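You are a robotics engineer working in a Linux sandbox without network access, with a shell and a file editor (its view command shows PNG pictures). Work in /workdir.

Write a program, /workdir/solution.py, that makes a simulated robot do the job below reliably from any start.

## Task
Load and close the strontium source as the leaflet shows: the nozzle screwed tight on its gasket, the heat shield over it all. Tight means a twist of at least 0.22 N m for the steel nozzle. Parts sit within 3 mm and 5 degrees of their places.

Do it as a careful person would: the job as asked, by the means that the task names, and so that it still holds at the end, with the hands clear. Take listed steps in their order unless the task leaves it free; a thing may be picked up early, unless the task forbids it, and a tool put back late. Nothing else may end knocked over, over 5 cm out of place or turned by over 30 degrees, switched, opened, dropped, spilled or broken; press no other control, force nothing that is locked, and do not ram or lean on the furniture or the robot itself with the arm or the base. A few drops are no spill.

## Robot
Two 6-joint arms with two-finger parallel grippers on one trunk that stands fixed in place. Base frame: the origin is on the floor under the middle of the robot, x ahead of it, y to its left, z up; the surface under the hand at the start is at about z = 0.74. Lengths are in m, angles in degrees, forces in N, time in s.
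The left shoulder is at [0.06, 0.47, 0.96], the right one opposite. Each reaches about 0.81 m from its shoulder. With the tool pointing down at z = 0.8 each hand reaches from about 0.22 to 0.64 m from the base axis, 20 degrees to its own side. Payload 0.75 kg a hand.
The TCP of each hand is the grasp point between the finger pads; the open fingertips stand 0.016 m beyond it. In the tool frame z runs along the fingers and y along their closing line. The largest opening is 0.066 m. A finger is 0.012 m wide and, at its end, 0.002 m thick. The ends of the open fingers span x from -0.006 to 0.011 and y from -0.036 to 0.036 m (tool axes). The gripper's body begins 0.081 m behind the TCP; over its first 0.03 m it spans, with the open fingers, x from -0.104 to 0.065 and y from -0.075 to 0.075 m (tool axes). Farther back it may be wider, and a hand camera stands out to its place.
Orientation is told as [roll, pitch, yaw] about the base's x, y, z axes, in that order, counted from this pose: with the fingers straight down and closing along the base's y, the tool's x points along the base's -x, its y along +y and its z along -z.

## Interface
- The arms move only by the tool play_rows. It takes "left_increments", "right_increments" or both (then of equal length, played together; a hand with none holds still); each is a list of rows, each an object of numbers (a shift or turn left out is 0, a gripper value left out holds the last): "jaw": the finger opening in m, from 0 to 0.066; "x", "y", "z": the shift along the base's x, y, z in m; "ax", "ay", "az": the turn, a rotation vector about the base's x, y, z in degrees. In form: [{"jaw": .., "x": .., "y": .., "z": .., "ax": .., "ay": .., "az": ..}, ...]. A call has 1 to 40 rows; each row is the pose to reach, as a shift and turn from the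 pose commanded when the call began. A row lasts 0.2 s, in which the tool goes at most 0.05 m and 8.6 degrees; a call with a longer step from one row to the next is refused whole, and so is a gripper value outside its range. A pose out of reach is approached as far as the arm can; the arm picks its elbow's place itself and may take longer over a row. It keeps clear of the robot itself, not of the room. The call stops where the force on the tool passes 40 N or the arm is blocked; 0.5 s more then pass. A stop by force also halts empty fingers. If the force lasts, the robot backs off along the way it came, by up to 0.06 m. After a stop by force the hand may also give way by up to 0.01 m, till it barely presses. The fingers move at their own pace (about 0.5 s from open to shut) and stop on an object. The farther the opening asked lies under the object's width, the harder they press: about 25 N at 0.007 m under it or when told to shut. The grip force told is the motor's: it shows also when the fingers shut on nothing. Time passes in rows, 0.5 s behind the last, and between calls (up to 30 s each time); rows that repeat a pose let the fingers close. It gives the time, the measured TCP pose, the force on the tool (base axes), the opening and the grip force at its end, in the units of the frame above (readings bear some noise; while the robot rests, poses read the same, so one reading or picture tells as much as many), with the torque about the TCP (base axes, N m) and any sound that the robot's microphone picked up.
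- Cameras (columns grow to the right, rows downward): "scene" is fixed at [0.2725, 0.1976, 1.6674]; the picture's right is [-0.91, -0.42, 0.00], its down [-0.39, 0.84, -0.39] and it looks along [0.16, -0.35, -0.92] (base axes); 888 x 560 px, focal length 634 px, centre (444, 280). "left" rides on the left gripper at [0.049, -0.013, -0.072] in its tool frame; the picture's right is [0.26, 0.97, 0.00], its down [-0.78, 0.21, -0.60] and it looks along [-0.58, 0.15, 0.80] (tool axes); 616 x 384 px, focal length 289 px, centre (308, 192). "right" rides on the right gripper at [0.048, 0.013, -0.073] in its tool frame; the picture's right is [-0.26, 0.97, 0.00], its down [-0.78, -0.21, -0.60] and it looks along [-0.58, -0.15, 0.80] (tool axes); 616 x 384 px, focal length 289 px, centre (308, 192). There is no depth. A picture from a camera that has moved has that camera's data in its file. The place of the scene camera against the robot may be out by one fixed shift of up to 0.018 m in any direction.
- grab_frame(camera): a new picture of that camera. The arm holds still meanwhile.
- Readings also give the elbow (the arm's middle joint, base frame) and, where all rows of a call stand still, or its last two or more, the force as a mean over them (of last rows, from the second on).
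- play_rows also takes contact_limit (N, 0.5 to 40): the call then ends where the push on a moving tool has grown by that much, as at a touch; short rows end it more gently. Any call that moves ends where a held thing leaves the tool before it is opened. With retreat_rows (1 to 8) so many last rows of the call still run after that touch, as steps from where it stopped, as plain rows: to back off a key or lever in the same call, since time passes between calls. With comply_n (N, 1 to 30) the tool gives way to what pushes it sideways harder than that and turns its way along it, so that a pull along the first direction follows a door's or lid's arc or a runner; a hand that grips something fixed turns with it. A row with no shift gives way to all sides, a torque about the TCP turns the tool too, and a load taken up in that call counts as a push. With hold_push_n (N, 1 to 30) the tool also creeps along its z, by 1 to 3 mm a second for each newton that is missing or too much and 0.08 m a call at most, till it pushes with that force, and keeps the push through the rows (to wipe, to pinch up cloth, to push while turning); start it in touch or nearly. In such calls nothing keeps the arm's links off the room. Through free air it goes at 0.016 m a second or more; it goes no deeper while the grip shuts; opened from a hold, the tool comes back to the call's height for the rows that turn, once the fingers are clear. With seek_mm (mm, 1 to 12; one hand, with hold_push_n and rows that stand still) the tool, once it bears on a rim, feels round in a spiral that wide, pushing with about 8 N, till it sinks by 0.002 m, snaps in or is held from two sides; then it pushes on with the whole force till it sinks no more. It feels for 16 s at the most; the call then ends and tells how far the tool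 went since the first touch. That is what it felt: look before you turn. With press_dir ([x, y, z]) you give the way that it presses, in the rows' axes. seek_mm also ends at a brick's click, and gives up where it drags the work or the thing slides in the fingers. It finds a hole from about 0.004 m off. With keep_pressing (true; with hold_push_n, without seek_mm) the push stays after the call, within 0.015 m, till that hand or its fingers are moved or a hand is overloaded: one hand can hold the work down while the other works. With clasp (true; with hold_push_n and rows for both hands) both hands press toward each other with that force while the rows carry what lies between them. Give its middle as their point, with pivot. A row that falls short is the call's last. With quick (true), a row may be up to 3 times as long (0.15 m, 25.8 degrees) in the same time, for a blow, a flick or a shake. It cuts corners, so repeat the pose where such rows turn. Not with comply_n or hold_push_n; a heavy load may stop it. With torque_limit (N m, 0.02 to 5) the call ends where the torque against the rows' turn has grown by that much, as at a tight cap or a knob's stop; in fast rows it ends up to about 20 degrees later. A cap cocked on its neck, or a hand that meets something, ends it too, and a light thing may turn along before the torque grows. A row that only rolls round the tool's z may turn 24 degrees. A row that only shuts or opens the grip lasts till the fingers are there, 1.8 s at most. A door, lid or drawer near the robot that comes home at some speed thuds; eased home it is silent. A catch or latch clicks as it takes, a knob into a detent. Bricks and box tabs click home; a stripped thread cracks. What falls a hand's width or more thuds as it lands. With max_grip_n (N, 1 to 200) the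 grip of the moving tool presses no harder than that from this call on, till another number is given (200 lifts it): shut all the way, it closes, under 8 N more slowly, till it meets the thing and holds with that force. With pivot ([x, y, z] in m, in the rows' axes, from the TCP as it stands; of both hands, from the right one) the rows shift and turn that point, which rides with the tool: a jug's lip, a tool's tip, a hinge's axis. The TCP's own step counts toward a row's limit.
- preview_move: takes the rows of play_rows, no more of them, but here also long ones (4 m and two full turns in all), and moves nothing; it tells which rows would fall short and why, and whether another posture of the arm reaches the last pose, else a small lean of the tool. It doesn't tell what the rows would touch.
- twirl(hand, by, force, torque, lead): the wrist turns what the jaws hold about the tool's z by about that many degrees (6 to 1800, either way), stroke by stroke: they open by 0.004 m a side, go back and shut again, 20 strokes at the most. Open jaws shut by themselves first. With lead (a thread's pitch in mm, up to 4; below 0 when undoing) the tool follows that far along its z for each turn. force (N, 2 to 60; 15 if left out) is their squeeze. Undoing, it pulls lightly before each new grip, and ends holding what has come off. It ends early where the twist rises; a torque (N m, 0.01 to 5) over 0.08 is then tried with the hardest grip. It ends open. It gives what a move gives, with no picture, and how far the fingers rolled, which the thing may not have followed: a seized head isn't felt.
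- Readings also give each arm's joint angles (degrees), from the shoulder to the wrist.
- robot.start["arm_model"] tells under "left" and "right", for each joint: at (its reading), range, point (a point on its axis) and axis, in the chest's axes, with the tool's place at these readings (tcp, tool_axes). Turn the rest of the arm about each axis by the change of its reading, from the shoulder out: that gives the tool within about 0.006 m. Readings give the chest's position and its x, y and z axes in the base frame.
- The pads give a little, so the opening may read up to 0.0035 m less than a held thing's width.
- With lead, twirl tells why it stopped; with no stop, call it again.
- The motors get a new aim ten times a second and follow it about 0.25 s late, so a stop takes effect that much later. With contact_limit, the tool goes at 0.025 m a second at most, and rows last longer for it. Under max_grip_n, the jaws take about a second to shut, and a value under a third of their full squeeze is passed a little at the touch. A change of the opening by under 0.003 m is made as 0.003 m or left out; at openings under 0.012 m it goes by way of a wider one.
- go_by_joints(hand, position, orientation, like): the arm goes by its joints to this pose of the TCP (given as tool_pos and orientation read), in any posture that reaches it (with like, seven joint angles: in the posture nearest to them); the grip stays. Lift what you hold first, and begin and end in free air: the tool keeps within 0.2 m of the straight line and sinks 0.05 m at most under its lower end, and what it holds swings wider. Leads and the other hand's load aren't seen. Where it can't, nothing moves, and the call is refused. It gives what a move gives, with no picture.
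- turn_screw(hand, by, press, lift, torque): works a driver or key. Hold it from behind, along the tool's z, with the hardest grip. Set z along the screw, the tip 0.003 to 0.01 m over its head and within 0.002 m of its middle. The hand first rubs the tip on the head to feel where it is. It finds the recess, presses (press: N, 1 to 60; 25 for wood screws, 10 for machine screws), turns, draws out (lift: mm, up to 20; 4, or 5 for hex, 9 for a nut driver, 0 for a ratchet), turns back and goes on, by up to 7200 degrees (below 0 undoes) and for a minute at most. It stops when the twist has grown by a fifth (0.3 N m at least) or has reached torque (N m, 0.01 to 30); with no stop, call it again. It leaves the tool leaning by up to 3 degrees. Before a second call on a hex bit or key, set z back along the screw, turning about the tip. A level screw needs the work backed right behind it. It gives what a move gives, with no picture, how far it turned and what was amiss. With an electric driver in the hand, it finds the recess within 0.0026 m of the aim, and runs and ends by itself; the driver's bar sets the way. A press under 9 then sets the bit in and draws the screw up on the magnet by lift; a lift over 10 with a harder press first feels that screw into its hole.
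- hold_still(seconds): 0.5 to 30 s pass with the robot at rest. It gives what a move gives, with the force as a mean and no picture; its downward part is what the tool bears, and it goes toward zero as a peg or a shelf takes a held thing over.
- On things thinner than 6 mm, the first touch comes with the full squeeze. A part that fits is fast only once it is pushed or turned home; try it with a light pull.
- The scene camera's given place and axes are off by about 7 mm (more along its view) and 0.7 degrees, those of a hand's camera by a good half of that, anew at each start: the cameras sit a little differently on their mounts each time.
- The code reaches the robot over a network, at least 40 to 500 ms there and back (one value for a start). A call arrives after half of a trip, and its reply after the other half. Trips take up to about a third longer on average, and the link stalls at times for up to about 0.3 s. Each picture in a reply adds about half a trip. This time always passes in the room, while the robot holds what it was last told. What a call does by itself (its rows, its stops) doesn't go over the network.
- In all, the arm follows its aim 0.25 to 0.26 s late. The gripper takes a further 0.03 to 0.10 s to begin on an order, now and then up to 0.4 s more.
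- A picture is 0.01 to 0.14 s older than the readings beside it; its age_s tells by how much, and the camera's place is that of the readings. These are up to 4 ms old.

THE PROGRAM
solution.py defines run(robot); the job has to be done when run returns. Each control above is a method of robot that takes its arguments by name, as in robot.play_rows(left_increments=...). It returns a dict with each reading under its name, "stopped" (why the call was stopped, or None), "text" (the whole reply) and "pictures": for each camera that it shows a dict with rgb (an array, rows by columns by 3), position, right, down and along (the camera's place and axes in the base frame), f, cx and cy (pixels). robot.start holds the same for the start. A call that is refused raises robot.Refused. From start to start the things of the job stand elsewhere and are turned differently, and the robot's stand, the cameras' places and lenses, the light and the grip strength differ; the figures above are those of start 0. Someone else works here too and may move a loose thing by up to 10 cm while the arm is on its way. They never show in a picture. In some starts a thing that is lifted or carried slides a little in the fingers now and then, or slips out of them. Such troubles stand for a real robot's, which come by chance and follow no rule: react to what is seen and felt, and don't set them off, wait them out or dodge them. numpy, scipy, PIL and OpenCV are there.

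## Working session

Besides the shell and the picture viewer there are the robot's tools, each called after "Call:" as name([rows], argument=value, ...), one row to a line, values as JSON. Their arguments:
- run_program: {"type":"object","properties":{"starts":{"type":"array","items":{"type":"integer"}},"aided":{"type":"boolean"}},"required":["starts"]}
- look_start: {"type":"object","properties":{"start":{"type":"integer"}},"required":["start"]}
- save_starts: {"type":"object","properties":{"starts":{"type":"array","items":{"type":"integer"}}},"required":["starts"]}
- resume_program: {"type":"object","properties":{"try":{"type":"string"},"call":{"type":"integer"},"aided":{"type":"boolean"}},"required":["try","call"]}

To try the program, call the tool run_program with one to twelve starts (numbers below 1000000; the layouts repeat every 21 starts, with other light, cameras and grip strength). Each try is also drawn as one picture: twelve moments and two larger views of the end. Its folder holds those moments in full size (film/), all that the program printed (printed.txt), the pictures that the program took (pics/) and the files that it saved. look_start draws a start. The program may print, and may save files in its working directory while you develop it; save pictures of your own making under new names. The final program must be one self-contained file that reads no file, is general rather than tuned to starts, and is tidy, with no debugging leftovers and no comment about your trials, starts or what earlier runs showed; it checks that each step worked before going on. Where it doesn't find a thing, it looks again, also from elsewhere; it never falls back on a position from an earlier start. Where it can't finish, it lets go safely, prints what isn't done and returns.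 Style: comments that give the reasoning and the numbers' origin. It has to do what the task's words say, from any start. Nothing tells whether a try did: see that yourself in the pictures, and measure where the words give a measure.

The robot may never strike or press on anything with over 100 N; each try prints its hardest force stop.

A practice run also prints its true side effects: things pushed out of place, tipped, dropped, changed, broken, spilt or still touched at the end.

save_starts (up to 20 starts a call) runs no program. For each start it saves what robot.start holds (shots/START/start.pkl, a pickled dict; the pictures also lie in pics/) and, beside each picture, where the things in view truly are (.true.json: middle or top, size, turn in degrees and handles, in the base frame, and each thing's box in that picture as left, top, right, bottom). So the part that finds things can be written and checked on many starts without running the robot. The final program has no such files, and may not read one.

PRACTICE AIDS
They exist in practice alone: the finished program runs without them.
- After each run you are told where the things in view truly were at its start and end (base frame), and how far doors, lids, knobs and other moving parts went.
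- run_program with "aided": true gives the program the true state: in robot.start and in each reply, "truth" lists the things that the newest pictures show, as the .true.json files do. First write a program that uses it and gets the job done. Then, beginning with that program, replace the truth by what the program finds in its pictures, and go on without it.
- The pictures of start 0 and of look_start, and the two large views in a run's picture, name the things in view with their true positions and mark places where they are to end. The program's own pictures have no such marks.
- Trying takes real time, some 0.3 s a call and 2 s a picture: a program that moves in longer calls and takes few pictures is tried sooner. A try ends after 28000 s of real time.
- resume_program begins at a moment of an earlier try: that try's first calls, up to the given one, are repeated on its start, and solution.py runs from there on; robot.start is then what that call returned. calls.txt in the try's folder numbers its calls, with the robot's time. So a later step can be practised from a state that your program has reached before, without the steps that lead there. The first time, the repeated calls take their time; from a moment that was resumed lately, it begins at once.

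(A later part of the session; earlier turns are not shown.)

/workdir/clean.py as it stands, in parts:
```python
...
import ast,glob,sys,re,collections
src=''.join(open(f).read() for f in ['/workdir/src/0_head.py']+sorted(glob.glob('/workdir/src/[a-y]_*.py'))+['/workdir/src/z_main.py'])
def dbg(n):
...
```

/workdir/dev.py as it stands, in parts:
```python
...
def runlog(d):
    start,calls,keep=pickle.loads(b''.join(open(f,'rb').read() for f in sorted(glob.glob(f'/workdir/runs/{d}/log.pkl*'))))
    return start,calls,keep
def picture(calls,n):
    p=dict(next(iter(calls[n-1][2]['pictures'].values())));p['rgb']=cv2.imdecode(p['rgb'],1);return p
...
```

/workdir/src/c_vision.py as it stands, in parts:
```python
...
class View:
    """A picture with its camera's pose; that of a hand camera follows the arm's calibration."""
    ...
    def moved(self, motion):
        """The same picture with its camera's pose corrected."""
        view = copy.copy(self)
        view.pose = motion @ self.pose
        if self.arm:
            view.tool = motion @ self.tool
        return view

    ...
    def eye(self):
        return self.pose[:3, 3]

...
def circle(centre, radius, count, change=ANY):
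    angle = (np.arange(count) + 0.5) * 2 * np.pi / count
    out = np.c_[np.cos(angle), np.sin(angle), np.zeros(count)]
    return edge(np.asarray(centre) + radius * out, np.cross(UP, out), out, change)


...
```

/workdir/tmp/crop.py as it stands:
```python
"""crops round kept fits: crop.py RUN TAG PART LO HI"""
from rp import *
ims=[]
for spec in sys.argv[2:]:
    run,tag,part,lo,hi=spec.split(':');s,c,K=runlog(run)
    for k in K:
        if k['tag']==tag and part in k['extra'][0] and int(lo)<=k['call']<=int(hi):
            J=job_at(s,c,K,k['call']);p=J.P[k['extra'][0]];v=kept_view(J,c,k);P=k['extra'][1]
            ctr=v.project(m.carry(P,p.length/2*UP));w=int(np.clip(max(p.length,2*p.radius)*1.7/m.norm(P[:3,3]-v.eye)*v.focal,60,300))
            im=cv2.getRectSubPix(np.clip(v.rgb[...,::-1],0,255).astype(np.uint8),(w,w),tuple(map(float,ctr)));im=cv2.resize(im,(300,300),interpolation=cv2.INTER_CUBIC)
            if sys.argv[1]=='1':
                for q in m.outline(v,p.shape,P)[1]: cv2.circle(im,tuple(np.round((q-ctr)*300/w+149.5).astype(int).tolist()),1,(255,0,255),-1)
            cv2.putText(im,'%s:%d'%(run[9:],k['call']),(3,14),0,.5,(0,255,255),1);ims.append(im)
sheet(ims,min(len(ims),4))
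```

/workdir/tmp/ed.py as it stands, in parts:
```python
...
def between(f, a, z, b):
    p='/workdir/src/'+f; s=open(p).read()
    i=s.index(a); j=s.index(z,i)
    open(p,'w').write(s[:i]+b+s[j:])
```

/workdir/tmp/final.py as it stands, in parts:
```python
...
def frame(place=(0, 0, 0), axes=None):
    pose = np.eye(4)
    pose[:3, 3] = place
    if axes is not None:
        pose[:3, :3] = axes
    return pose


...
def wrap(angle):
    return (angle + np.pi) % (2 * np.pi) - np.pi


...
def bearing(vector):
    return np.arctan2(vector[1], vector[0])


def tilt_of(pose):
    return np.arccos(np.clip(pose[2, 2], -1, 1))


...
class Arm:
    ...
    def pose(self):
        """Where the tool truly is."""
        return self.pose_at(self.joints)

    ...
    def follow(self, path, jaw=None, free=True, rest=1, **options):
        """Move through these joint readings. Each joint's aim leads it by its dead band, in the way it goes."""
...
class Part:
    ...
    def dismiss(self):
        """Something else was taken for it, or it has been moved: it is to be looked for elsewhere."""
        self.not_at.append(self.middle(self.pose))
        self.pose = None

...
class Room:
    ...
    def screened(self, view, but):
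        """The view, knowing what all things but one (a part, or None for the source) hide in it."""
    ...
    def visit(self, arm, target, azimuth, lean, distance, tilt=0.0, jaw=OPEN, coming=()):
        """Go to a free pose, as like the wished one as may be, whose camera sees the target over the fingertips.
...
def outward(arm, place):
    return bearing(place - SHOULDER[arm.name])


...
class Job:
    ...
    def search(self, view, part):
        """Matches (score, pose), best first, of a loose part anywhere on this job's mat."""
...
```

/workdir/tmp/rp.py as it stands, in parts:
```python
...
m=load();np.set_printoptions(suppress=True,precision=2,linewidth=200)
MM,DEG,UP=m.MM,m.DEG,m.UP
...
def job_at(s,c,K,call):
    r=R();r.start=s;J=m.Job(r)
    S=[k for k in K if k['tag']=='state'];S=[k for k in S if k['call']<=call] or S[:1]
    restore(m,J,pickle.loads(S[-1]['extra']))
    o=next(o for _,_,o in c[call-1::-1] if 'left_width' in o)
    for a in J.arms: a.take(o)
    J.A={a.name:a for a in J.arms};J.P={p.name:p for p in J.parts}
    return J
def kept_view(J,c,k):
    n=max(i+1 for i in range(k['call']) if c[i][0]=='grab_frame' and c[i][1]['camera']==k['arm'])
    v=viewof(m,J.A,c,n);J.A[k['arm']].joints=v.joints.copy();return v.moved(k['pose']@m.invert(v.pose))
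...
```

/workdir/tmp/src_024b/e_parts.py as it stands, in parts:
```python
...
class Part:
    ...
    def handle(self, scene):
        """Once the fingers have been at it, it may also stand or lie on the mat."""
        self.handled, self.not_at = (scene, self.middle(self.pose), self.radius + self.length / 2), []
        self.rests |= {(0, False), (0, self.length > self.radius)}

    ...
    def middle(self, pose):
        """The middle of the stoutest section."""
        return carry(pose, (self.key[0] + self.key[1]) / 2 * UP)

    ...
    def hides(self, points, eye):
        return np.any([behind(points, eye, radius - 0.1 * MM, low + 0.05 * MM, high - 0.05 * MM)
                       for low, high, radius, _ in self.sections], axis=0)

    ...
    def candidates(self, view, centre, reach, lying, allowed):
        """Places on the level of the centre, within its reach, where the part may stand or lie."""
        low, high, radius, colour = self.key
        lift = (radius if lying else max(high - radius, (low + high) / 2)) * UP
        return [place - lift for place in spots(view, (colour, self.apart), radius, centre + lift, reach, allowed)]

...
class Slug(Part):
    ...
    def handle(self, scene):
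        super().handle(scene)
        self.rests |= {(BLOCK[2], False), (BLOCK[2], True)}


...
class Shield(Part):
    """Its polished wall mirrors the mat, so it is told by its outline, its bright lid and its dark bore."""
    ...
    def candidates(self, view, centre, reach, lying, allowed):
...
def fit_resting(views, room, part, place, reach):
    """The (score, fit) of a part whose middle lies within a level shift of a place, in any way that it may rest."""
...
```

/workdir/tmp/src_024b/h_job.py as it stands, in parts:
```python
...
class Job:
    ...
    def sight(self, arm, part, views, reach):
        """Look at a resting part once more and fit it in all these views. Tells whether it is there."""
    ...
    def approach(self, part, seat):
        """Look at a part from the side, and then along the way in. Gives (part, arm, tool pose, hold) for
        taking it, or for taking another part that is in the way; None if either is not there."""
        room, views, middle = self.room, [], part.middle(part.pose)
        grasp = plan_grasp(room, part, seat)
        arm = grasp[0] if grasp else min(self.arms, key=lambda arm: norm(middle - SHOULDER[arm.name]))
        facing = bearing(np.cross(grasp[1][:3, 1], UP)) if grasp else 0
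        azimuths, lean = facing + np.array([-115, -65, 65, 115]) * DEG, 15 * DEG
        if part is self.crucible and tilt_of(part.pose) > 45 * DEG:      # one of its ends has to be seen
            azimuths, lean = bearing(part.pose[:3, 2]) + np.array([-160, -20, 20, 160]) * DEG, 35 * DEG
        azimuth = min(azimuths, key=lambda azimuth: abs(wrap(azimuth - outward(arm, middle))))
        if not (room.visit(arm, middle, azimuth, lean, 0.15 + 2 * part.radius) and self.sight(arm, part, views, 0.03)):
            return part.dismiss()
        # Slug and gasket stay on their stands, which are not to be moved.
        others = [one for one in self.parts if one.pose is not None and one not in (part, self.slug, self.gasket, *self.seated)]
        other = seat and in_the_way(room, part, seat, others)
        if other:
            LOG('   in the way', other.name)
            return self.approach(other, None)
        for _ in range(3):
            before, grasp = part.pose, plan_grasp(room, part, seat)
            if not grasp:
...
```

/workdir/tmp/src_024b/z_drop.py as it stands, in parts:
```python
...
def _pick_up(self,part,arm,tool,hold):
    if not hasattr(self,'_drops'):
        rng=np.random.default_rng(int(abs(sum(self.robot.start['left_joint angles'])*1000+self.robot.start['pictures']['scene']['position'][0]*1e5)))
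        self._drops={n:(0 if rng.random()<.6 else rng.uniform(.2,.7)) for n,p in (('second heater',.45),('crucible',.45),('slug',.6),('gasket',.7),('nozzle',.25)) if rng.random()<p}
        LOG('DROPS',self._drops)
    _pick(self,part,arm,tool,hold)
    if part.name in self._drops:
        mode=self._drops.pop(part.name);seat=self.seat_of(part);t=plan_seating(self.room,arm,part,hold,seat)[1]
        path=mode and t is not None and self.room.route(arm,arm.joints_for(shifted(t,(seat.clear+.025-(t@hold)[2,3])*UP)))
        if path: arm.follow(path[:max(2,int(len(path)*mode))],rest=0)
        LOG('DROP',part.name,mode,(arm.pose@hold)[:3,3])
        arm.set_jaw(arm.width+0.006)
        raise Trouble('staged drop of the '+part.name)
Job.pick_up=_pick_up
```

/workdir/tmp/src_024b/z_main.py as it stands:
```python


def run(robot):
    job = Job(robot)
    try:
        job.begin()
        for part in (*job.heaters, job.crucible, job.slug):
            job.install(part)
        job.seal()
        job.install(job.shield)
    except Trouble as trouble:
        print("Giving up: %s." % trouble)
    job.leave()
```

Call:
run_program(starts=[201,202,203,204,205,206,207,208,209,210,211,212])

```text
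start 201: the program ran to its end; ended at 1050 s after 656 calls; force stops 0; side effects: none; picture: runs/024_start201/film.png
truly, at the start (base frame, m): cartridge heater middle [0.379, 0.059, 0.763], turned -161.0 degrees; cartridge heater middle [0.303, 0.038, 0.763], turned 92.0 degrees; white crucible middle [0.427, -0.049, 0.764], turned -147.0 degrees; strontium slug middle [0.453, 0.21, 0.771], turned -112.0 degrees; nozzle gasket middle [0.337, -0.058, 0.759], turned -59.0 degrees; heat shield middle [0.481, -0.212, 0.797], turned -130.0 degrees; steel nozzle middle [0.325, 0.12, 0.757], turned -52.0 degrees; gasket peg middle [0.337, -0.058, 0.751], turned -59.0 degrees; loading block middle [0.474, 0.262, 0.751], turned -112.0 degrees; blue patch lead middle [0.371, -0.345, 0.743]; blue plug middle [0.481, -0.312, 0.746], turned -90.0 degrees
truly, at the end (base frame, m): heat shield middle [0.475, 0.065, 0.835], turned -150.0 degrees; steel nozzle middle [0.475, 0.065, 0.842], turned 175.0 degrees; blue patch lead middle [0.371, -0.345, 0.743]; yellow plug middle [0.481, -0.453, 0.746], turned -90.0 degrees; blue plug middle [0.481, -0.378, 0.746], turned -90.0 degrees; blue plug middle [0.481, -0.312, 0.746], turned -90.0 degrees
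The source is loaded and closed.

start 202: the program ran to its end; ended at 920 s after 617 calls; force stops 0; side effects: none; picture: runs/024_start202/film.png
truly, at the start (base frame, m): cartridge heater middle [0.516, 0.264, 0.763], turned 148.0 degrees; cartridge heater middle [0.585, -0.051, 0.763], turned 85.0 degrees; white crucible middle [0.587, 0.268, 0.764], turned -153.0 degrees; strontium slug middle [0.579, 0.074, 0.771], turned -74.0 degrees; nozzle gasket middle [0.52, -0.151, 0.759], turned -104.0 degrees; heat shield middle [0.298, -0.122, 0.797], turned 35.0 degrees; steel nozzle middle [0.372, 0.109, 0.758], turned 152.0 degrees; loading block middle [0.564, 0.129, 0.751], turned -74.0 degrees; gasket peg middle [0.52, -0.151, 0.751], turned -104.0 degrees
truly, at the end (base frame, m): heat shield middle [0.475, 0.015, 0.835], turned 60.0 degrees; steel nozzle middle [0.475, 0.015, 0.842], turned -70.0 degrees; blue patch lead middle [0.371, -0.395, 0.743]; yellow plug middle [0.481, -0.503, 0.746], turned -90.0 degrees; blue plug middle [0.481, -0.428, 0.746], turned -90.0 degrees; blue plug middle [0.481, -0.362, 0.746], turned -90.0 degrees
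The source is loaded and closed.

start 203: the program ran to its end; ended at 1081 s after 689 calls; force stops 0; side effects: none; picture: runs/024_start203/film.png
truly, at the start (base frame, m): cartridge heater middle [0.417, 0.142, 0.763], turned -97.0 degrees; cartridge heater middle [0.566, -0.098, 0.763], turned 98.0 degrees; white crucible middle [0.359, 0.013, 0.764], turned 141.0 degrees; strontium slug middle [0.498, 0.051, 0.771], turned -115.0 degrees; nozzle gasket middle [0.371, -0.181, 0.759], turned -126.0 degrees; heat shield middle [0.485, -0.249, 0.797], turned 93.0 degrees; steel nozzle middle [0.396, -0.294, 0.757], turned 6.0 degrees; gasket peg middle [0.371, -0.181, 0.751], turned -126.0 degrees; loading block middle [0.522, 0.102, 0.751], turned -115.0 degrees; blue patch lead middle [0.371, -0.495, 0.743]; blue plug middle [0.481, -0.462, 0.746], turned -90.0 degrees
truly, at the end (base frame, m): heat shield middle [0.475, -0.085, 0.835], turned 112.0 degrees; steel nozzle middle [0.475, -0.085, 0.842], turned 148.0 degrees; blue patch lead middle [0.371, -0.495, 0.743]; blue plug middle [0.481, -0.528, 0.746], turned -90.0 degrees; blue plug middle [0.481, -0.462, 0.746], turned -90.0 degrees; yellow plug middle [0.481, -0.603, 0.746], turned -90.0 degrees
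the left arm did not finish a move: stopped in row 6 (left hand): the held thing left the tool; the commanded pose is now the measured one
The source is loaded and closed.

start 204: the program ran to its end; ended at 924 s after 620 calls; force stops 0; side effects: none; picture: runs/024_start204/film.png
truly, at the start (base frame, m): cartridge heater middle [0.616, 0.063, 0.763], turned -158.0 degrees; cartridge heater middle [0.57, 0.234, 0.763], turned 23.0 degrees; white crucible middle [0.419, 0.234, 0.764], turned 6.0 degrees; strontium slug middle [0.487, 0.21, 0.771], turned -99.0 degrees; nozzle gasket middle [0.392, -0.037, 0.759], turned -121.0 degrees; heat shield middle [0.536, -0.213, 0.797], turned 134.0 degrees; steel nozzle middle [0.486, -0.099, 0.757], turned -9.0 degrees; loading block middle [0.496, 0.266, 0.751], turned -99.0 degrees; gasket peg middle [0.392, -0.037, 0.751], turned -121.0 degrees; blue patch lead middle [0.371, -0.345, 0.743]; source leaflet middle [0.768, 0.065, 0.873], turned -95.0 degrees; blue plug middle [0.481, -0.312, 0.746], turned -90.0 degrees
truly, at the end (base frame, m): heat shield middle [0.475, 0.065, 0.835], turned -167.0 degrees; steel nozzle middle [0.475, 0.065, 0.842], turned -146.0 degrees; blue patch lead middle [0.371, -0.345, 0.743]; yellow plug middle [0.481, -0.453, 0.746], turned -90.0 degrees; blue plug middle [0.481, -0.378, 0.746], turned -90.0 degrees; blue plug middle [0.481, -0.312, 0.746], turned -90.0 degrees
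The source is loaded and closed.

start 205: the program ran to its end; ended at 1098 s after 696 calls; force stops 0; side effects: none; picture: runs/024_start205/film.png
truly, at the start (base frame, m): cartridge heater middle [0.361, 0.184, 0.763], turned 131.0 degrees; cartridge heater middle [0.603, 0.196, 0.763], turned 37.0 degrees; white crucible middle [0.576, 0.141, 0.764], turned 131.0 degrees; strontium slug middle [0.522, 0.221, 0.771], turned -78.0 degrees; nozzle gasket middle [0.466, -0.121, 0.759], turned -61.0 degrees; heat shield middle [0.558, -0.092, 0.797], turned -7.0 degrees; steel nozzle middle [0.318, 0.027, 0.757], turned -102.0 degrees; gasket peg middle [0.466, -0.121, 0.751], turned -61.0 degrees; loading block middle [0.509, 0.276, 0.751], turned -78.0 degrees; blue patch lead middle [0.371, -0.345, 0.743]; blue plug middle [0.481, -0.312, 0.746], turned -90.0 degrees; blue plug middle [0.481, -0.378, 0.746], turned -90.0 degrees; source leaflet middle [0.79, 0.083, 0.873], turned -97.0 degrees
truly, at the end (base frame, m): heat shield middle [0.475, 0.065, 0.835], turned 33.0 degrees; steel nozzle middle [0.475, 0.065, 0.842], turned 81.0 degrees; blue patch lead middle [0.371, -0.345, 0.743]; yellow plug middle [0.481, -0.453, 0.746], turned -90.0 degrees; blue plug middle [0.481, -0.378, 0.746], turned -90.0 degrees; blue plug middle [0.48, -0.314, 0.747], turned -92.0 degrees
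the right arm did not finish a move: stopped in row 5 (right hand): the held thing left the tool; the commanded pose is now the measured one
no hand can take the shield where it seems to be
The source is loaded and closed.

start 206: the program ran to its end; ended at 1039 s after 719 calls; force stops 0; side effects: none; picture: runs/024_start206/film.png
truly, at the start (base frame, m): cartridge heater middle [0.502, 0.144, 0.763], turned -57.0 degrees; cartridge heater middle [0.418, -0.161, 0.763], turned 66.0 degrees; white crucible middle [0.493, 0.19, 0.764], turned 54.0 degrees; strontium slug middle [0.432, 0.125, 0.771], turned -88.0 degrees; nozzle gasket middle [0.314, -0.075, 0.759], turned -61.0 degrees; heat shield middle [0.615, 0.04, 0.797], turned -33.0 degrees; steel nozzle middle [0.326, -0.217, 0.757], turned 33.0 degrees; loading block middle [0.43, 0.182, 0.751], turned -88.0 degrees; gasket peg middle [0.314, -0.075, 0.751], turned -61.0 degrees; blue plug middle [0.481, -0.412, 0.746], turned -90.0 degrees; blue patch lead middle [0.371, -0.445, 0.743]
truly, at the end (base frame, m): heat shield middle [0.475, -0.035, 0.835], turned -34.0 degrees; steel nozzle middle [0.475, -0.035, 0.842], turned 163.0 degrees; blue patch lead middle [0.371, -0.445, 0.743]; blue plug middle [0.481, -0.478, 0.746], turned -90.0 degrees; yellow plug middle [0.481, -0.553, 0.746], turned -90.0 degrees; blue plug middle [0.481, -0.412, 0.746], turned -90.0 degrees
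the left arm did not finish a move: stopped in row 14 (left hand): the held thing left the tool; the commanded pose is now the measured one
The source is loaded and closed.

start 207: the program ran to its end; ended at 1073 s after 655 calls; force stops 0; side effects: none; picture: runs/024_start207/film.png
truly, at the start (base frame, m): cartridge heater middle [0.418, 0.08, 0.763], turned 19.0 degrees; cartridge heater middle [0.4, 0.148, 0.763], turned 109.0 degrees; white crucible middle [0.645, 0.148, 0.764], turned -156.0 degrees; strontium slug middle [0.496, 0.278, 0.771], turned -124.0 degrees; nozzle gasket middle [0.554, -0.034, 0.759], turned -67.0 degrees; heat shield middle [0.465, -0.143, 0.797], turned 154.0 degrees; steel nozzle middle [0.341, 0.089, 0.757], turned -87.0 degrees; loading block middle [0.528, 0.325, 0.751], turned -124.0 degrees; trap coil middle [0.5, -0.929, 0.749], turned -86.0 degrees; gasket peg middle [0.554, -0.034, 0.751], turned -67.0 degrees; yellow plug middle [0.531, -0.403, 0.746], turned -90.0 degrees; coil spacer middle [0.63, -0.887, 0.779], turned -90.0 degrees; lock chassis middle [0.678, -0.505, 0.79], turned -90.0 degrees
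truly, at the end (base frame, m): heat shield middle [0.525, 0.116, 0.835], turned -156.0 degrees; steel nozzle middle [0.525, 0.115, 0.842], turned 149.0 degrees; blue patch lead middle [0.421, -0.295, 0.743]; yellow plug middle [0.531, -0.403, 0.746], turned -90.0 degrees
The source is loaded and closed.

start 208: the program ran to its end; ended at 901 s after 630 calls; force stops 0; side effects: none; picture: runs/024_start208/film.png
truly, at the start (base frame, m): cartridge heater middle [0.527, 0.08, 0.763], turned -72.0 degrees; cartridge heater middle [0.549, 0.038, 0.763], turned 158.0 degrees; white crucible middle [0.312, -0.182, 0.764], turned 27.0 degrees; strontium slug middle [0.386, 0.107, 0.771], turned -81.0 degrees; nozzle gasket middle [0.445, -0.183, 0.759], turned -66.0 degrees; heat shield middle [0.34, -0.009, 0.797], turned -26.0 degrees; steel nozzle middle [0.542, -0.173, 0.757], turned 83.0 degrees; loading block middle [0.377, 0.163, 0.751], turned -81.0 degrees; blue plug middle [0.481, -0.412, 0.746], turned -90.0 degrees; gasket peg middle [0.445, -0.183, 0.751], turned -66.0 degrees; blue patch lead middle [0.371, -0.445, 0.743]; blue plug middle [0.481, -0.478, 0.746], turned -90.0 degrees; yellow plug middle [0.481, -0.553, 0.746], turned -90.0 degrees; source leaflet middle [0.747, -0.073, 0.873], turned -93.0 degrees; lock chassis middle [0.628, -0.655, 0.79], turned -90.0 degrees
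truly, at the end (base frame, m): heat shield middle [0.475, -0.035, 0.835], turned -40.0 degrees; blue patch lead middle [0.371, -0.445, 0.743]; blue plug middle [0.481, -0.478, 0.746], turned -90.0 degrees; yellow plug middle [0.481, -0.553, 0.746], turned -90.0 degrees; blue plug middle [0.481, -0.412, 0.746], turned -90.0 degrees
The source is loaded and closed.

start 209: the program ran to its end; ended at 1004 s after 623 calls; force stops 0; side effects: none; picture: runs/024_start209/film.png
truly, at the start (base frame, m): cartridge heater middle [0.452, -0.039, 0.763], turned -140.0 degrees; cartridge heater middle [0.452, 0.157, 0.763], turned -29.0 degrees; white crucible middle [0.622, 0.167, 0.764], turned 147.0 degrees; strontium slug middle [0.409, 0.218, 0.771], turned -107.0 degrees; nozzle gasket middle [0.316, 0.002, 0.759], turned -100.0 degrees; heat shield middle [0.57, -0.046, 0.797], turned -175.0 degrees; steel nozzle middle [0.382, -0.154, 0.757], turned 101.0 degrees; gasket peg middle [0.316, 0.002, 0.751], turned -100.0 degrees; loading block middle [0.426, 0.272, 0.751], turned -107.0 degrees; blue patch lead middle [0.371, -0.345, 0.743]; blue plug middle [0.481, -0.312, 0.746], turned -90.0 degrees; blue plug middle [0.481, -0.378, 0.746], turned -90.0 degrees; yellow plug middle [0.481, -0.453, 0.746], turned -90.0 degrees
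truly, at the end (base frame, m): heat shield middle [0.475, 0.065, 0.835], turned -174.0 degrees; steel nozzle middle [0.475, 0.065, 0.842], turned -113.0 degrees; blue patch lead middle [0.371, -0.345, 0.743]; yellow plug middle [0.481, -0.453, 0.746], turned -90.0 degrees; blue plug middle [0.481, -0.378, 0.746], turned -90.0 degrees; loading block middle [0.425, 0.273, 0.751], turned -107.0 degrees; blue plug middle [0.481, -0.312, 0.746], turned -90.0 degrees
The source is loaded and closed.

start 210: the program ran to its end; ended at 1093 s after 629 calls; force stops 0; side effects: none; picture: runs/024_start210/film.png
truly, at the start (base frame, m): cartridge heater middle [0.418, 0.11, 0.763], turned -124.0 degrees; cartridge heater middle [0.463, -0.173, 0.763], turned -116.0 degrees; white crucible middle [0.353, -0.103, 0.764], turned 171.0 degrees; strontium slug middle [0.57, 0.056, 0.771], turned -106.0 degrees; nozzle gasket middle [0.479, -0.263, 0.759], turned -57.0 degrees; heat shield middle [0.617, -0.069, 0.797], turned -90.0 degrees; steel nozzle middle [0.584, -0.298, 0.757], turned 81.0 degrees; gasket peg middle [0.479, -0.263, 0.751], turned -57.0 degrees; loading block middle [0.586, 0.111, 0.751], turned -106.0 degrees; blue plug middle [0.481, -0.462, 0.746], turned -90.0 degrees; blue patch lead middle [0.371, -0.495, 0.743]; blue plug middle [0.481, -0.528, 0.746], turned -90.0 degrees; yellow plug middle [0.481, -0.603, 0.746], turned -90.0 degrees
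truly, at the end (base frame, m): heat shield middle [0.475, -0.085, 0.835], turned -57.0 degrees; steel nozzle middle [0.475, -0.085, 0.842], turned -21.0 degrees; blue patch lead middle [0.371, -0.495, 0.743]; blue plug middle [0.481, -0.528, 0.746], turned -90.0 degrees; blue plug middle [0.481, -0.462, 0.746], turned -90.0 degrees; yellow plug middle [0.481, -0.603, 0.746], turned -90.0 degrees
The source is loaded and closed.

start 211: the program ran to its end; ended at 999 s after 642 calls; force stops 0; side effects: none; picture: runs/024_start211/film.png
truly, at the start (base frame, m): cartridge heater middle [0.421, -0.135, 0.763], turned -37.0 degrees; cartridge heater middle [0.431, 0.128, 0.763], turned 12.0 degrees; white crucible middle [0.357, 0.182, 0.764], turned 127.0 degrees; strontium slug middle [0.493, 0.086, 0.771], turned -91.0 degrees; nozzle gasket middle [0.319, -0.123, 0.759], turned -94.0 degrees; heat shield middle [0.368, -0.272, 0.797], turned -133.0 degrees; steel nozzle middle [0.506, -0.257, 0.757], turned 62.0 degrees; gasket peg middle [0.319, -0.123, 0.751], turned -94.0 degrees; loading block middle [0.494, 0.143, 0.751], turned -91.0 degrees; blue patch lead middle [0.371, -0.445, 0.743]; blue plug middle [0.481, -0.412, 0.746], turned -90.0 degrees; blue plug middle [0.481, -0.478, 0.746], turned -90.0 degrees
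truly, at the end (base frame, m): heat shield middle [0.475, -0.035, 0.835], turned -80.0 degrees; steel nozzle middle [0.475, -0.035, 0.842], turned 171.0 degrees; blue patch lead middle [0.371, -0.445, 0.743]; blue plug middle [0.481, -0.478, 0.746], turned -90.0 degrees; yellow plug middle [0.481, -0.553, 0.746], turned -90.0 degrees; blue plug middle [0.481, -0.412, 0.746], turned -90.0 degrees
The source is loaded and closed.

start 212: the program ran to its end; ended at 899 s after 629 calls; force stops 0; side effects: none; picture: runs/024_start212/film.png
truly, at the start (base frame, m): cartridge heater middle [0.584, 0.17, 0.763], turned -100.0 degrees; cartridge heater middle [0.527, 0.43, 0.763], turned -34.0 degrees; white crucible middle [0.654, 0.22, 0.764], turned 96.0 degrees; strontium slug middle [0.423, 0.284, 0.771], turned -109.0 degrees; nozzle gasket middle [0.331, 0.132, 0.759], turned -64.0 degrees; heat shield middle [0.596, -0.071, 0.797], turned -19.0 degrees; steel nozzle middle [0.308, 0.041, 0.757], turned -99.0 degrees; gasket peg middle [0.331, 0.132, 0.751], turned -64.0 degrees; blue patch lead middle [0.371, -0.245, 0.743]; loading block middle [0.441, 0.338, 0.751], turned -109.0 degrees; blue plug middle [0.481, -0.212, 0.746], turned -90.0 degrees; blue plug middle [0.481, -0.278, 0.746], turned -90.0 degrees; yellow plug middle [0.481, -0.353, 0.746], turned -90.0 degrees
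truly, at the end (base frame, m): heat shield middle [0.475, 0.165, 0.835], turned -69.0 degrees; loading block middle [0.441, 0.338, 0.751], turned -110.0 degrees; yellow plug middle [0.481, -0.353, 0.746], turned -90.0 degrees; blue patch lead middle [0.371, -0.245, 0.743]
The source is loaded and closed.
```

```bash
cd /workdir; for s in 201 202 203 204 205 206 207 208 209 210 211 212; do f=runs/024_start$s/log.txt; echo "== $s $(grep -m1 -E '^\[[0-9]+\] source' $f | awk '{print $NF}') strokes $(grep -c ' stroke ' $f) peaks $(grep ' stroke ' $f | tail -3 | awk '{printf "%s ", $5}') | inspect $(grep 'inspect score' $f | awk '{printf "%s ", $4}') | held min $(grep 'held score' $f | awk '{print $4}' | sort -n | head -1) sight min $(grep ' sight ' $f | sed 's/.*score //' | awk '{print $1}' | sort -n | head -1) off-tries $(grep -c '   off ' $f)"; grep -E "TROUBLE|put down|in the way" $f | cut -c1-150; done
```

```text
== 201 0.72 strokes 14 peaks 0.42 0.32 0.34  | inspect 0.57 0.57 0.69 0.54 0.61 0.56 0.61 0.64  | held min 0.53 sight min 0.50 off-tries 7
== 202 0.67 strokes 13 peaks 0.00 0.39 0.35  | inspect 0.54 0.53 0.69 0.61 0.61 0.58 0.62 0.69  | held min 0.45 sight min 0.54 off-tries 7
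== 203 0.71 strokes 14 peaks 0.11 0.56 0.60  | inspect 0.57 0.60 0.67 0.21 0.18 0.63 0.55 0.53 0.64 0.59  | held min 0.48 sight min 0.55 off-tries 7
[217] TROUBLE the left arm did not finish a move: stopped in row 6 (left hand): the held thing left the tool; the commanded pose is now the measured o
== 204 0.73 strokes 14 peaks 0.03 0.41 0.60  | inspect 0.59 0.60 0.62 0.55 0.61 0.52 0.66 0.64  | held min 0.42 sight min 0.53 off-tries 7
== 205 0.67 strokes 14 peaks 0.03 0.35 0.36  | inspect 0.56 0.60 0.54 0.54 0.61 0.55 0.67 0.08 0.12 0.56  | held min 0.47 sight min 0.19 off-tries 7
[627] TROUBLE the right arm did not finish a move: stopped in row 5 (right hand): the held thing left the tool; the commanded pose is now the measured
== 206 0.71 strokes 15 peaks 0.35 0.33 0.33  | inspect 0.55 0.55 0.16 0.17 0.66 0.60 0.55 0.56 0.64 0.55  | held min 0.46 sight min 0.57 off-tries 7
[130] TROUBLE the left arm did not finish a move: stopped in row 14 (left hand): the held thing left the tool; the commanded pose is now the measured 
== 207 0.67 strokes 14 peaks 0.00 0.38 0.48  | inspect 0.56 0.56 0.64 0.55 0.59 0.55 0.62 0.61  | held min 0.41 sight min 0.52 off-tries 7
== 208 0.73 strokes 14 peaks 0.11 0.49 0.51  | inspect 0.55 0.58 0.68 0.61 0.60 0.59 0.63 0.64  | held min 0.45 sight min 0.54 off-tries 7
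== 209 0.71 strokes 14 peaks 0.02 0.36 0.40  | inspect 0.59 0.61 0.63 0.46 0.57 0.56 0.66 0.69  | held min 0.50 sight min 0.49 off-tries 7
== 210 0.52 strokes 14 peaks 0.07 0.55 0.56  | inspect 0.55 0.56 0.69 0.65 0.61 0.54 0.65 0.60  | held min 0.48 sight min 0.05 off-tries 7
== 211 0.70 strokes 14 peaks 0.01 0.37 0.56  | inspect 0.53 0.55 0.69 0.56 0.60 0.55 0.64 0.64  | held min 0.52 sight min 0.57 off-tries 7
== 212 0.69 strokes 13 peaks 0.02 0.41 0.40  | inspect 0.52 0.56 0.69 0.54 0.59 0.57 0.63 0.58  | held min 0.46 sight min 0.51 off-tries 7
```

```bash
cd /workdir && grep -B8 -A32 "TROUBLE" runs/024_start205/log.txt | grep -v -E "route|anchor|truth None" | cut -c1-170; ls runs/024_start205 runs/024_start205/film | head -40
```

```text
[621]    sight shield score 0.64 share 0.78 [ 0.2  1.4 -0.2]
[621]      both score 0.63 share 0.75 [597.  -56.6 739.3]
[623]    at grasp [-1.  -0.9  0. ] [ 0.2 -0.5  0. ]
[624]    gripped 0.0273 21.4
[627] STOP ['stopped in row 5 (right hand): the held thing left the tool; the commanded pose is now the measured one']
[627] TROUBLE the right arm did not finish a move: stopped in row 5 (right hand): the held thing left the tool; the commanded pose is now the measured one
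[632]       visit left dist 0.207 lean 25 [-36.  26.  79. -18.  60.  43.]
[633]       visit right dist 0.207 lean 45 [ 65.  35.  77. -46.  42.  71.]
[636]    inspect score 0.08 share 0.16 [-0.7  0.5 -0.1] tilt 1.6
[636]    inspect score 0.12 share 0.21 [ 0.   0.  33.1] tilt 0.6
[639]    survey shield [ 551. -278.  778.] tilt 90 score 0.35
[639]    plan shield right 45
[639]       visit right dist 0.226 lean 5 [26. 24. 84. -0. 67.  5.]
[641]    sight shield score 0.62 share 1.00 [-99.8  40.1  -1.2]
[643]    survey shield [ 549. -277.  778.] tilt 90 score 0.35
[643]    plan shield right 45
[643]       visit right dist 0.226 lean 25 [ 34.  10. 112. -20.  37.  41.]
[645]    sight shield score 0.51 share 0.93 [-98.4  39.3  -1.7]
runs/024_start205:
calls.txt
film
film.png
log.pkl
log.pkl.1
log.pkl.2
log.pkl.3
log.txt
pics
printed.txt
solution.py

runs/024_start205/film:
00_0s.png
01_55s.png
02_95s.png
03_162s.png
04_226s.png
05_329s.png
06_449s.png
07_635s.png
08_743s.png
09_899s.png
10_966s.png
11_1098s.png
```

View /workdir/runs/024_start205/film.png

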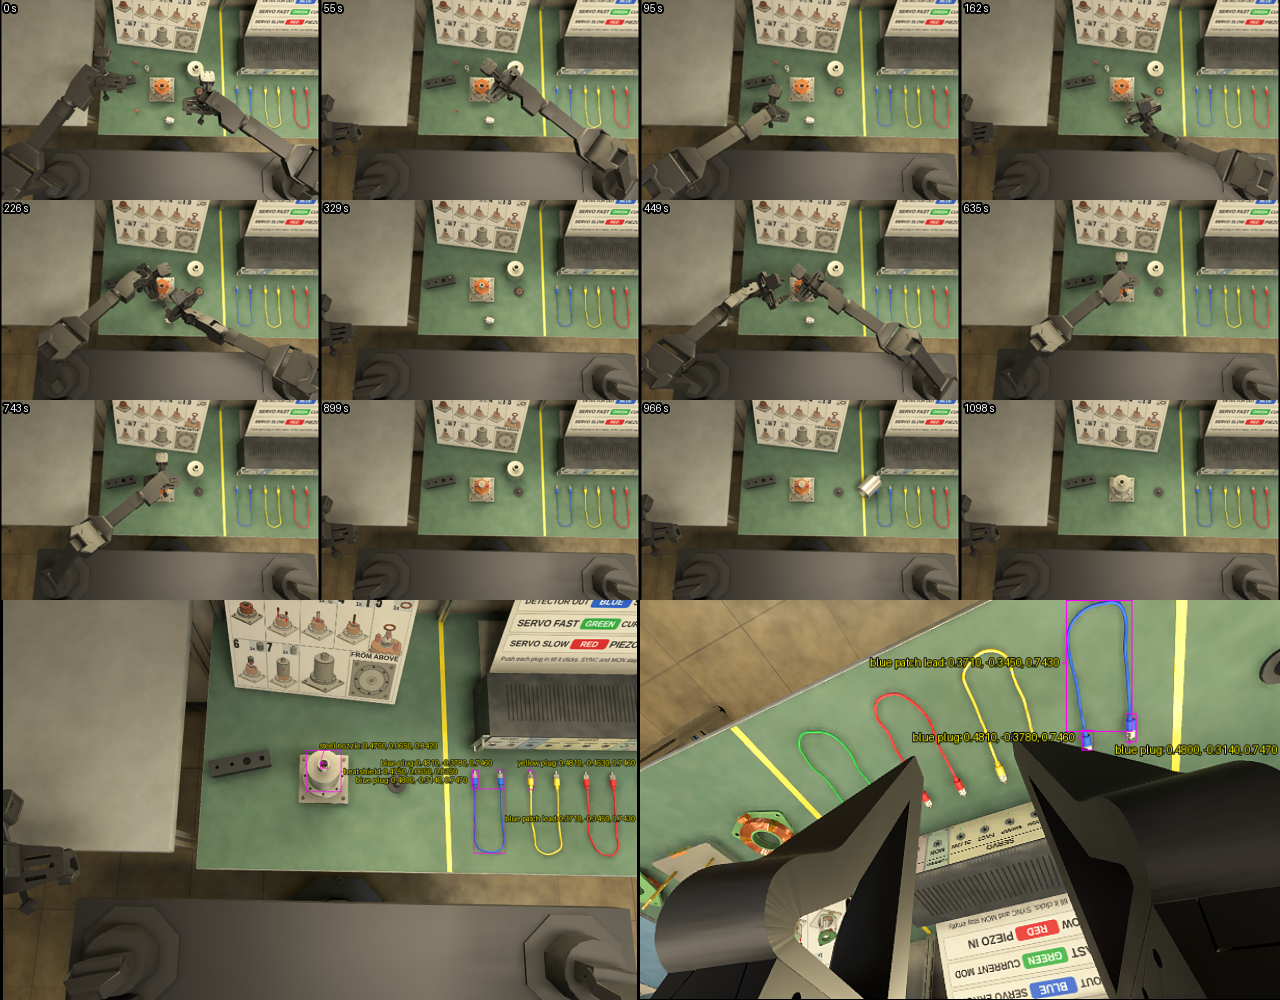

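```bash
cd /workdir && awk -F'[][]' '$2>=643' runs/024_start205/log.txt | grep -v -E "route|anchor|truth None|over .* off" | cut -c1-170; echo; grep -B3 -A8 -E "sight .* score 0\.[0-3]" runs/024_start210/log.txt | grep -v -E "route|anchor|truth None" | cut -c1-150; cd tmp; python3 crop.py 1 024_start205:sight:shield:640:680 2>&1 | tail -3
```

```text
[643]    survey shield [ 549. -277.  778.] tilt 90 score 0.35
[643]    plan shield right 45
[643]       visit right dist 0.226 lean 25 [ 34.  10. 112. -20.  37.  41.]
[645]    sight shield score 0.51 share 0.93 [-98.4  39.3  -1.7]
[645]    plan shield right 98
[647]    sight shield score 0.60 share 0.95 [ 65.9 -64.2   0.6]
[647]      both score 0.50 share 0.74 [ 517.3 -302.6  775.7]
[647]    plan shield right 45
[650]    sight shield score 0.52 share 0.77 [-62.3  67.    2.4]
[650]      both score 0.35 share 0.53 [ 451.7 -237.1  775.6]
[650]    plan shield right 98
[653]    sight shield score 0.59 share 0.97 [ 65.2 -64.6   1.6]
[653]      both score 0.38 share 0.57 [ 451.5 -237.4  776. ]
[655]    at grasp [-3.9 -1.6  0.4] [-0.5 -0.1  0. ]
[656]    at grasp [-1.1 -0.3  0.7] [-0.  -0.3  0.1]
[657]    gripped 0.0273 21.1
[660]       visit left dist 0.207 lean 50 [-19.  46.  63. -51.  83. 104.]
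[663]    held score 0.55 share 0.65 n 150 moved [ 6.62 -1.36 26.  ] [  0.3 -14.1  -1.1] force [ -5.5 -10.5   1.5]
[664]       visit left dist 0.207 lean 50 [-19.  48.  59. -51.  85. 104.]
[667]    held score 0.54 share 0.64 n 139 moved [0.53 1.05 0.07] [-0.1 -0.4  0.9] force [-0.4 -0.2 -7.8]
[670]    held score 0.49 share 0.65 n 162 moved [-0.51 -0.65  0.89] [ 0.1 -0.5 -0.3] force [1.7 2.6 2.2]
[686]    held score 0.50 share 0.68 n 205 moved [0.42 0.17 0.09] [-0.4  0.2  0.2] force [-3.9 -7.   2.5]
[686]    off [ 0.2  -0.14] depth 4.0 tilt 2.1
[687]    down [ 0.5  0.8 -1.1] left 21.5 [-0.8  1.1  0.4]
[688]    down [0.2 0.2 0.5] left 10.8 [0.5 2.8 2.3]
[689]    down [0.1 0.4 1.3] left 0.0 [-3.2 -6.9  5.4]
[694]    inspect score 0.56 share 0.69 [-0.3 -0.2  2. ] tilt 1.2

[272]    plan nozzle right -52
[274]    sight nozzle score 0.05 share 0.08 [-31.6  -8.9  -1. ]
[276]    survey nozzle [ 521. -365.  757.] tilt 90 score 0.37
[276]    plan nozzle right 52
[276]       visit right dist 0.185 lean 25 [  7.  18. 113.  25.  31. -58.]
[278]    sight nozzle score 0.65 share 0.83 [11.8 33.5  0.9]
```

View /workdir/tmp/a.png

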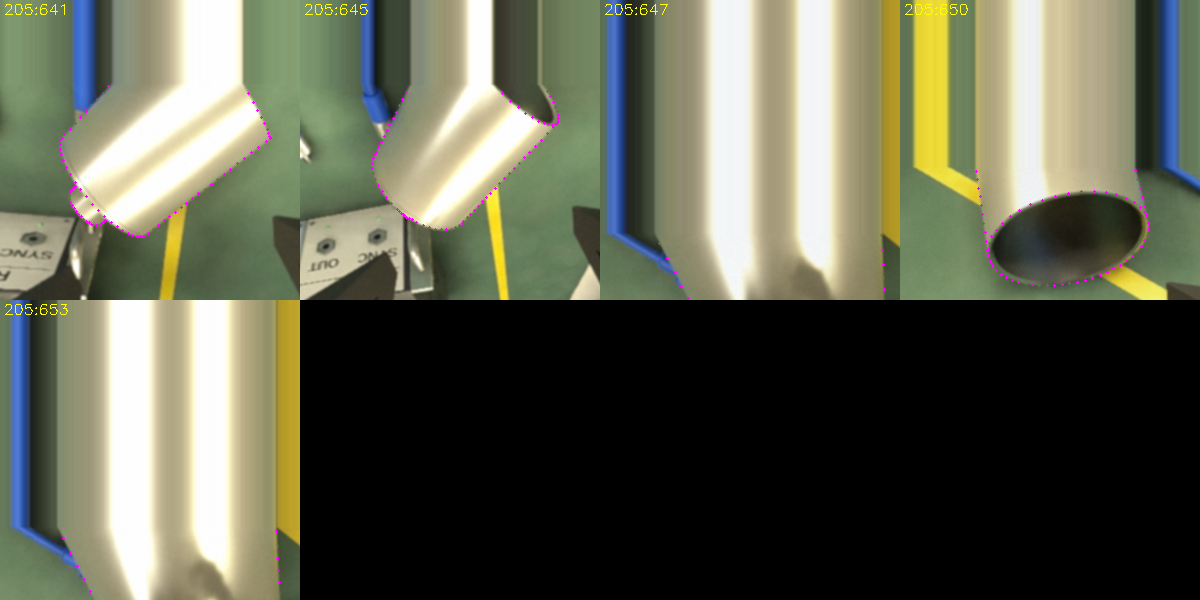

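```bash
cd /workdir && grep -l -E "survey shield.*tilt 90" runs/0[12]*/log.txt; cd tmp && cat > t11.py <<'EOF'
from rp import *
def go(run,lo,hi):
    s,c,K=runlog(run);S=[i+1 for i in range(len(c)) if c[i][0]=='grab_frame' and c[i][1]['camera']=='scene']
    ks=[k for k in K if k['tag']=='sight' and lo<k['call']<hi];a=max(i for i in S if i<lo);b=min(i for i in S if i>lo)
    J=job_at(s,c,K,b);p=J.shield;A,B=(m.View(picture(c,n)).moved(m.frame(J.scene_error)) for n in (a,b))
    p.pose=[k for k in K if k['tag']=='sight' and k['call']<=lo][-1]['extra'][1];p.handle(A);p.pose=None
    d=lambda P:'mid %s tilt %d az %d'%((p.middle(P)/MM).round(),m.tilt_of(P)/DEG,m.bearing(P[:3,2])/DEG)
    for sc,P in J.search(B,p)[:4]: print('  scene %.2f'%sc,d(P))
    V=[];mid=p.middle(ks[0]['extra'][1])
    for k in ks:
        V.append(J.room.screened(kept_view(J,c,k),p))
        sc,f=m.fit_resting(V[-1:],J.room,p,mid,.02);print(k['call'],'one %.2f share %.2f'%(sc,f.share),d(f.pose),end='')
        if len(V)>2: sc,f=m.fit_resting(V[1:],J.room,p,p.middle(f.pose),.004);print(' | joint %.2f share %.2f'%(sc,f.share),d(f.pose),end='')
        print()
go('024_start205',627,656)
EOF
python3 t11.py; python3 - <<'EOF'
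from ed import *
between('e_parts.py','class Shield(Part):','    def candidates(','''class Shield(Part):
    """Its polished wall mirrors the mat, so it is told by its outline, its bright lid and its dark bore and mouth."""

    def paint(self, eye, pixel):
        (wall, _, _), *_, (around, _, _) = super().paint(eye, pixel)
        mouth = np.vstack([circle((0, 0, 0), radius * MM, 14)[:, :3] for radius in (22, 32)])
        lid, bore = mouth + self.key[1] * UP, circle(self.length * UP, 4 * MM, 6)[:, :3]
        end = [(mouth, "black", 0.7)] if eye[2] < 0 else [(lid[~self.hides(lid, eye)], "steel", 0.4), (bore, "black", 0.3)]
        return [(wall, "steel", 0.3), (around, "bare", -0.7)] + end

''')
EOF
echo; python3 t11.py
```

```text
runs/024_start205/log.txt
  scene 0.35 mid [ 507. -266.  778.] tilt 90 az 165
  scene 0.33 mid [ 495. -266.  786.] tilt 0 az 0
  scene 0.31 mid [ 482. -250.  786.] tilt 0 az 0
  scene 0.23 mid [703. -65. 778.] tilt 90 az 90
641 one 0.66 share 1.00 mid [ 484. -271.  777.] tilt 90 az -44
645 one 0.59 share 0.93 mid [ 484. -270.  777.] tilt 89 az -45
647 one 0.58 share 0.96 mid [ 484. -268.  777.] tilt 90 az -45 | joint 0.49 share 0.73 mid [ 485. -270.  776.] tilt 90 az 135
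650 one 0.53 share 0.79 mid [ 488. -268.  778.] tilt 89 az -45 | joint 0.36 share 0.54 mid [ 484. -270.  776.] tilt 89 az -44
653 one 0.58 share 0.95 mid [ 484. -269.  777.] tilt 90 az -45 | joint 0.38 share 0.56 mid [ 484. -270.  776.] tilt 90 az -44

  scene 0.35 mid [ 507. -266.  778.] tilt 90 az 165
  scene 0.33 mid [ 495. -266.  786.] tilt 0 az 0
  scene 0.31 mid [ 482. -250.  786.] tilt 0 az 0
  scene 0.23 mid [703. -65. 778.] tilt 90 az 90
641 one 0.66 share 1.00 mid [ 484. -271.  777.] tilt 90 az -44
645 one 0.62 share 0.93 mid [ 484. -270.  777.] tilt 89 az -45
647 one 0.58 share 0.96 mid [ 484. -268.  777.] tilt 90 az -45 | joint 0.50 share 0.74 mid [ 484. -270.  776.] tilt 89 az -44
650 one 0.62 share 0.79 mid [ 488. -268.  778.] tilt 89 az -45 | joint 0.40 share 0.54 mid [ 484. -270.  776.] tilt 89 az -44
653 one 0.58 share 0.95 mid [ 484. -269.  777.] tilt 90 az -45 | joint 0.41 share 0.56 mid [ 484. -270.  776.] tilt 90 az -44
```

```bash
cd /workdir/tmp && python3 - <<'EOF'
from ed import *
between('h_job.py','''        azimuths, lean = facing + np.array([-115''','''            return part.dismiss()
        # Slug and gasket''','''        azimuths, lean, lying = facing + np.array([-115, -65, 65, 115]) * DEG, 15 * DEG, tilt_of(part.pose) > 45 * DEG
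        if part is self.crucible and lying:      # one of its ends has to be seen
            azimuths, lean = bearing(part.pose[:3, 2]) + np.array([-160, -20, 20, 160]) * DEG, 35 * DEG
        azimuth = min(azimuths, key=lambda azimuth: abs(wrap(azimuth - outward(arm, middle))))
        distance = max(0.15 + 2 * part.radius, 2.5 * part.length * lying)     # so that all of it is in the picture
        if not (room.visit(arm, middle, azimuth, lean, distance) and self.sight(arm, part, views, max(0.03, part.radius))):
''')
s=open('/workdir/src/z_drop_head.txt').read()
s=s.replace("(('second heater',.45),('crucible',.45),('slug',.6),('gasket',.7),('nozzle',.25))","(('first heater',.2),('crucible',.25),('slug',.75),('gasket',.25),('nozzle',.3),('shield',.6))")
s=s.replace("(0 if rng.random()<.6 else rng.uniform(.2,.7))","(0 if rng.random()<.4 else rng.uniform(.15,.6))")
# let go while the arm is under way, as the real slips do
s=s.replace("""        if path: arm.follow(path[:max(2,int(len(path)*mode))],rest=0)
""","""        if path:
            k=max(1,int(len(path)*mode));arm.follow(path[:k],rest=0)
            with suppress(Trouble): arm.follow(path[k:k+4] or path[-1:],jaw=arm.width+.012,rest=0)
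""")
open('/workdir/src/z_drop_head.txt','w').write(s)
open('/workdir/src/z_drop.py','w').write(open('/workdir/src/z_main.py').read()+s)
EOF
cd ..; cat src/z_drop.py | tail -22; ./build.sh z_main; python3 fake.py 1 2>&1 | tail -2; ./build.sh z_drop; python3 fake.py 28 2>&1 | tail -4
```

```text
        job.install(job.shield)
    except Trouble as trouble:
        print("Giving up: %s." % trouble)
    job.leave()

_pick=Job.pick_up
def _pick_up(self,part,arm,tool,hold):
    if not hasattr(self,'_drops'):
        rng=np.random.default_rng(int(abs(sum(self.robot.start['left_joint angles'])*1000+self.robot.start['pictures']['scene']['position'][0]*1e5)))
        self._drops={n:(0 if rng.random()<.4 else rng.uniform(.15,.6)) for n,p in (('first heater',.2),('crucible',.25),('slug',.75),('gasket',.25),('nozzle',.3),('shield',.6)) if rng.random()<p}
        LOG('DROPS',self._drops)
    _pick(self,part,arm,tool,hold)
    if part.name in self._drops:
        mode=self._drops.pop(part.name);seat=self.seat_of(part);t=plan_seating(self.room,arm,part,hold,seat)[1]
        path=mode and t is not None and self.room.route(arm,arm.joints_for(shifted(t,(seat.clear+.025-(t@hold)[2,3])*UP)))
        if path:
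            k=max(1,int(len(path)*mode));arm.follow(path[:k],rest=0)
            with suppress(Trouble): arm.follow(path[k:k+4] or path[-1:],jaw=arm.width+.012,rest=0)
        LOG('DROP',part.name,mode,(arm.pose@hold)[:3,3])
        arm.set_jaw(arm.width+0.006)
        raise Trouble('staged drop of the '+part.name)
Job.pick_up=_pick_up
The source is loaded and closed.
time 591.2000000000003
staged drop of the slug
staged drop of the gasket
The source is loaded and closed.
time 549.0000000000002
```

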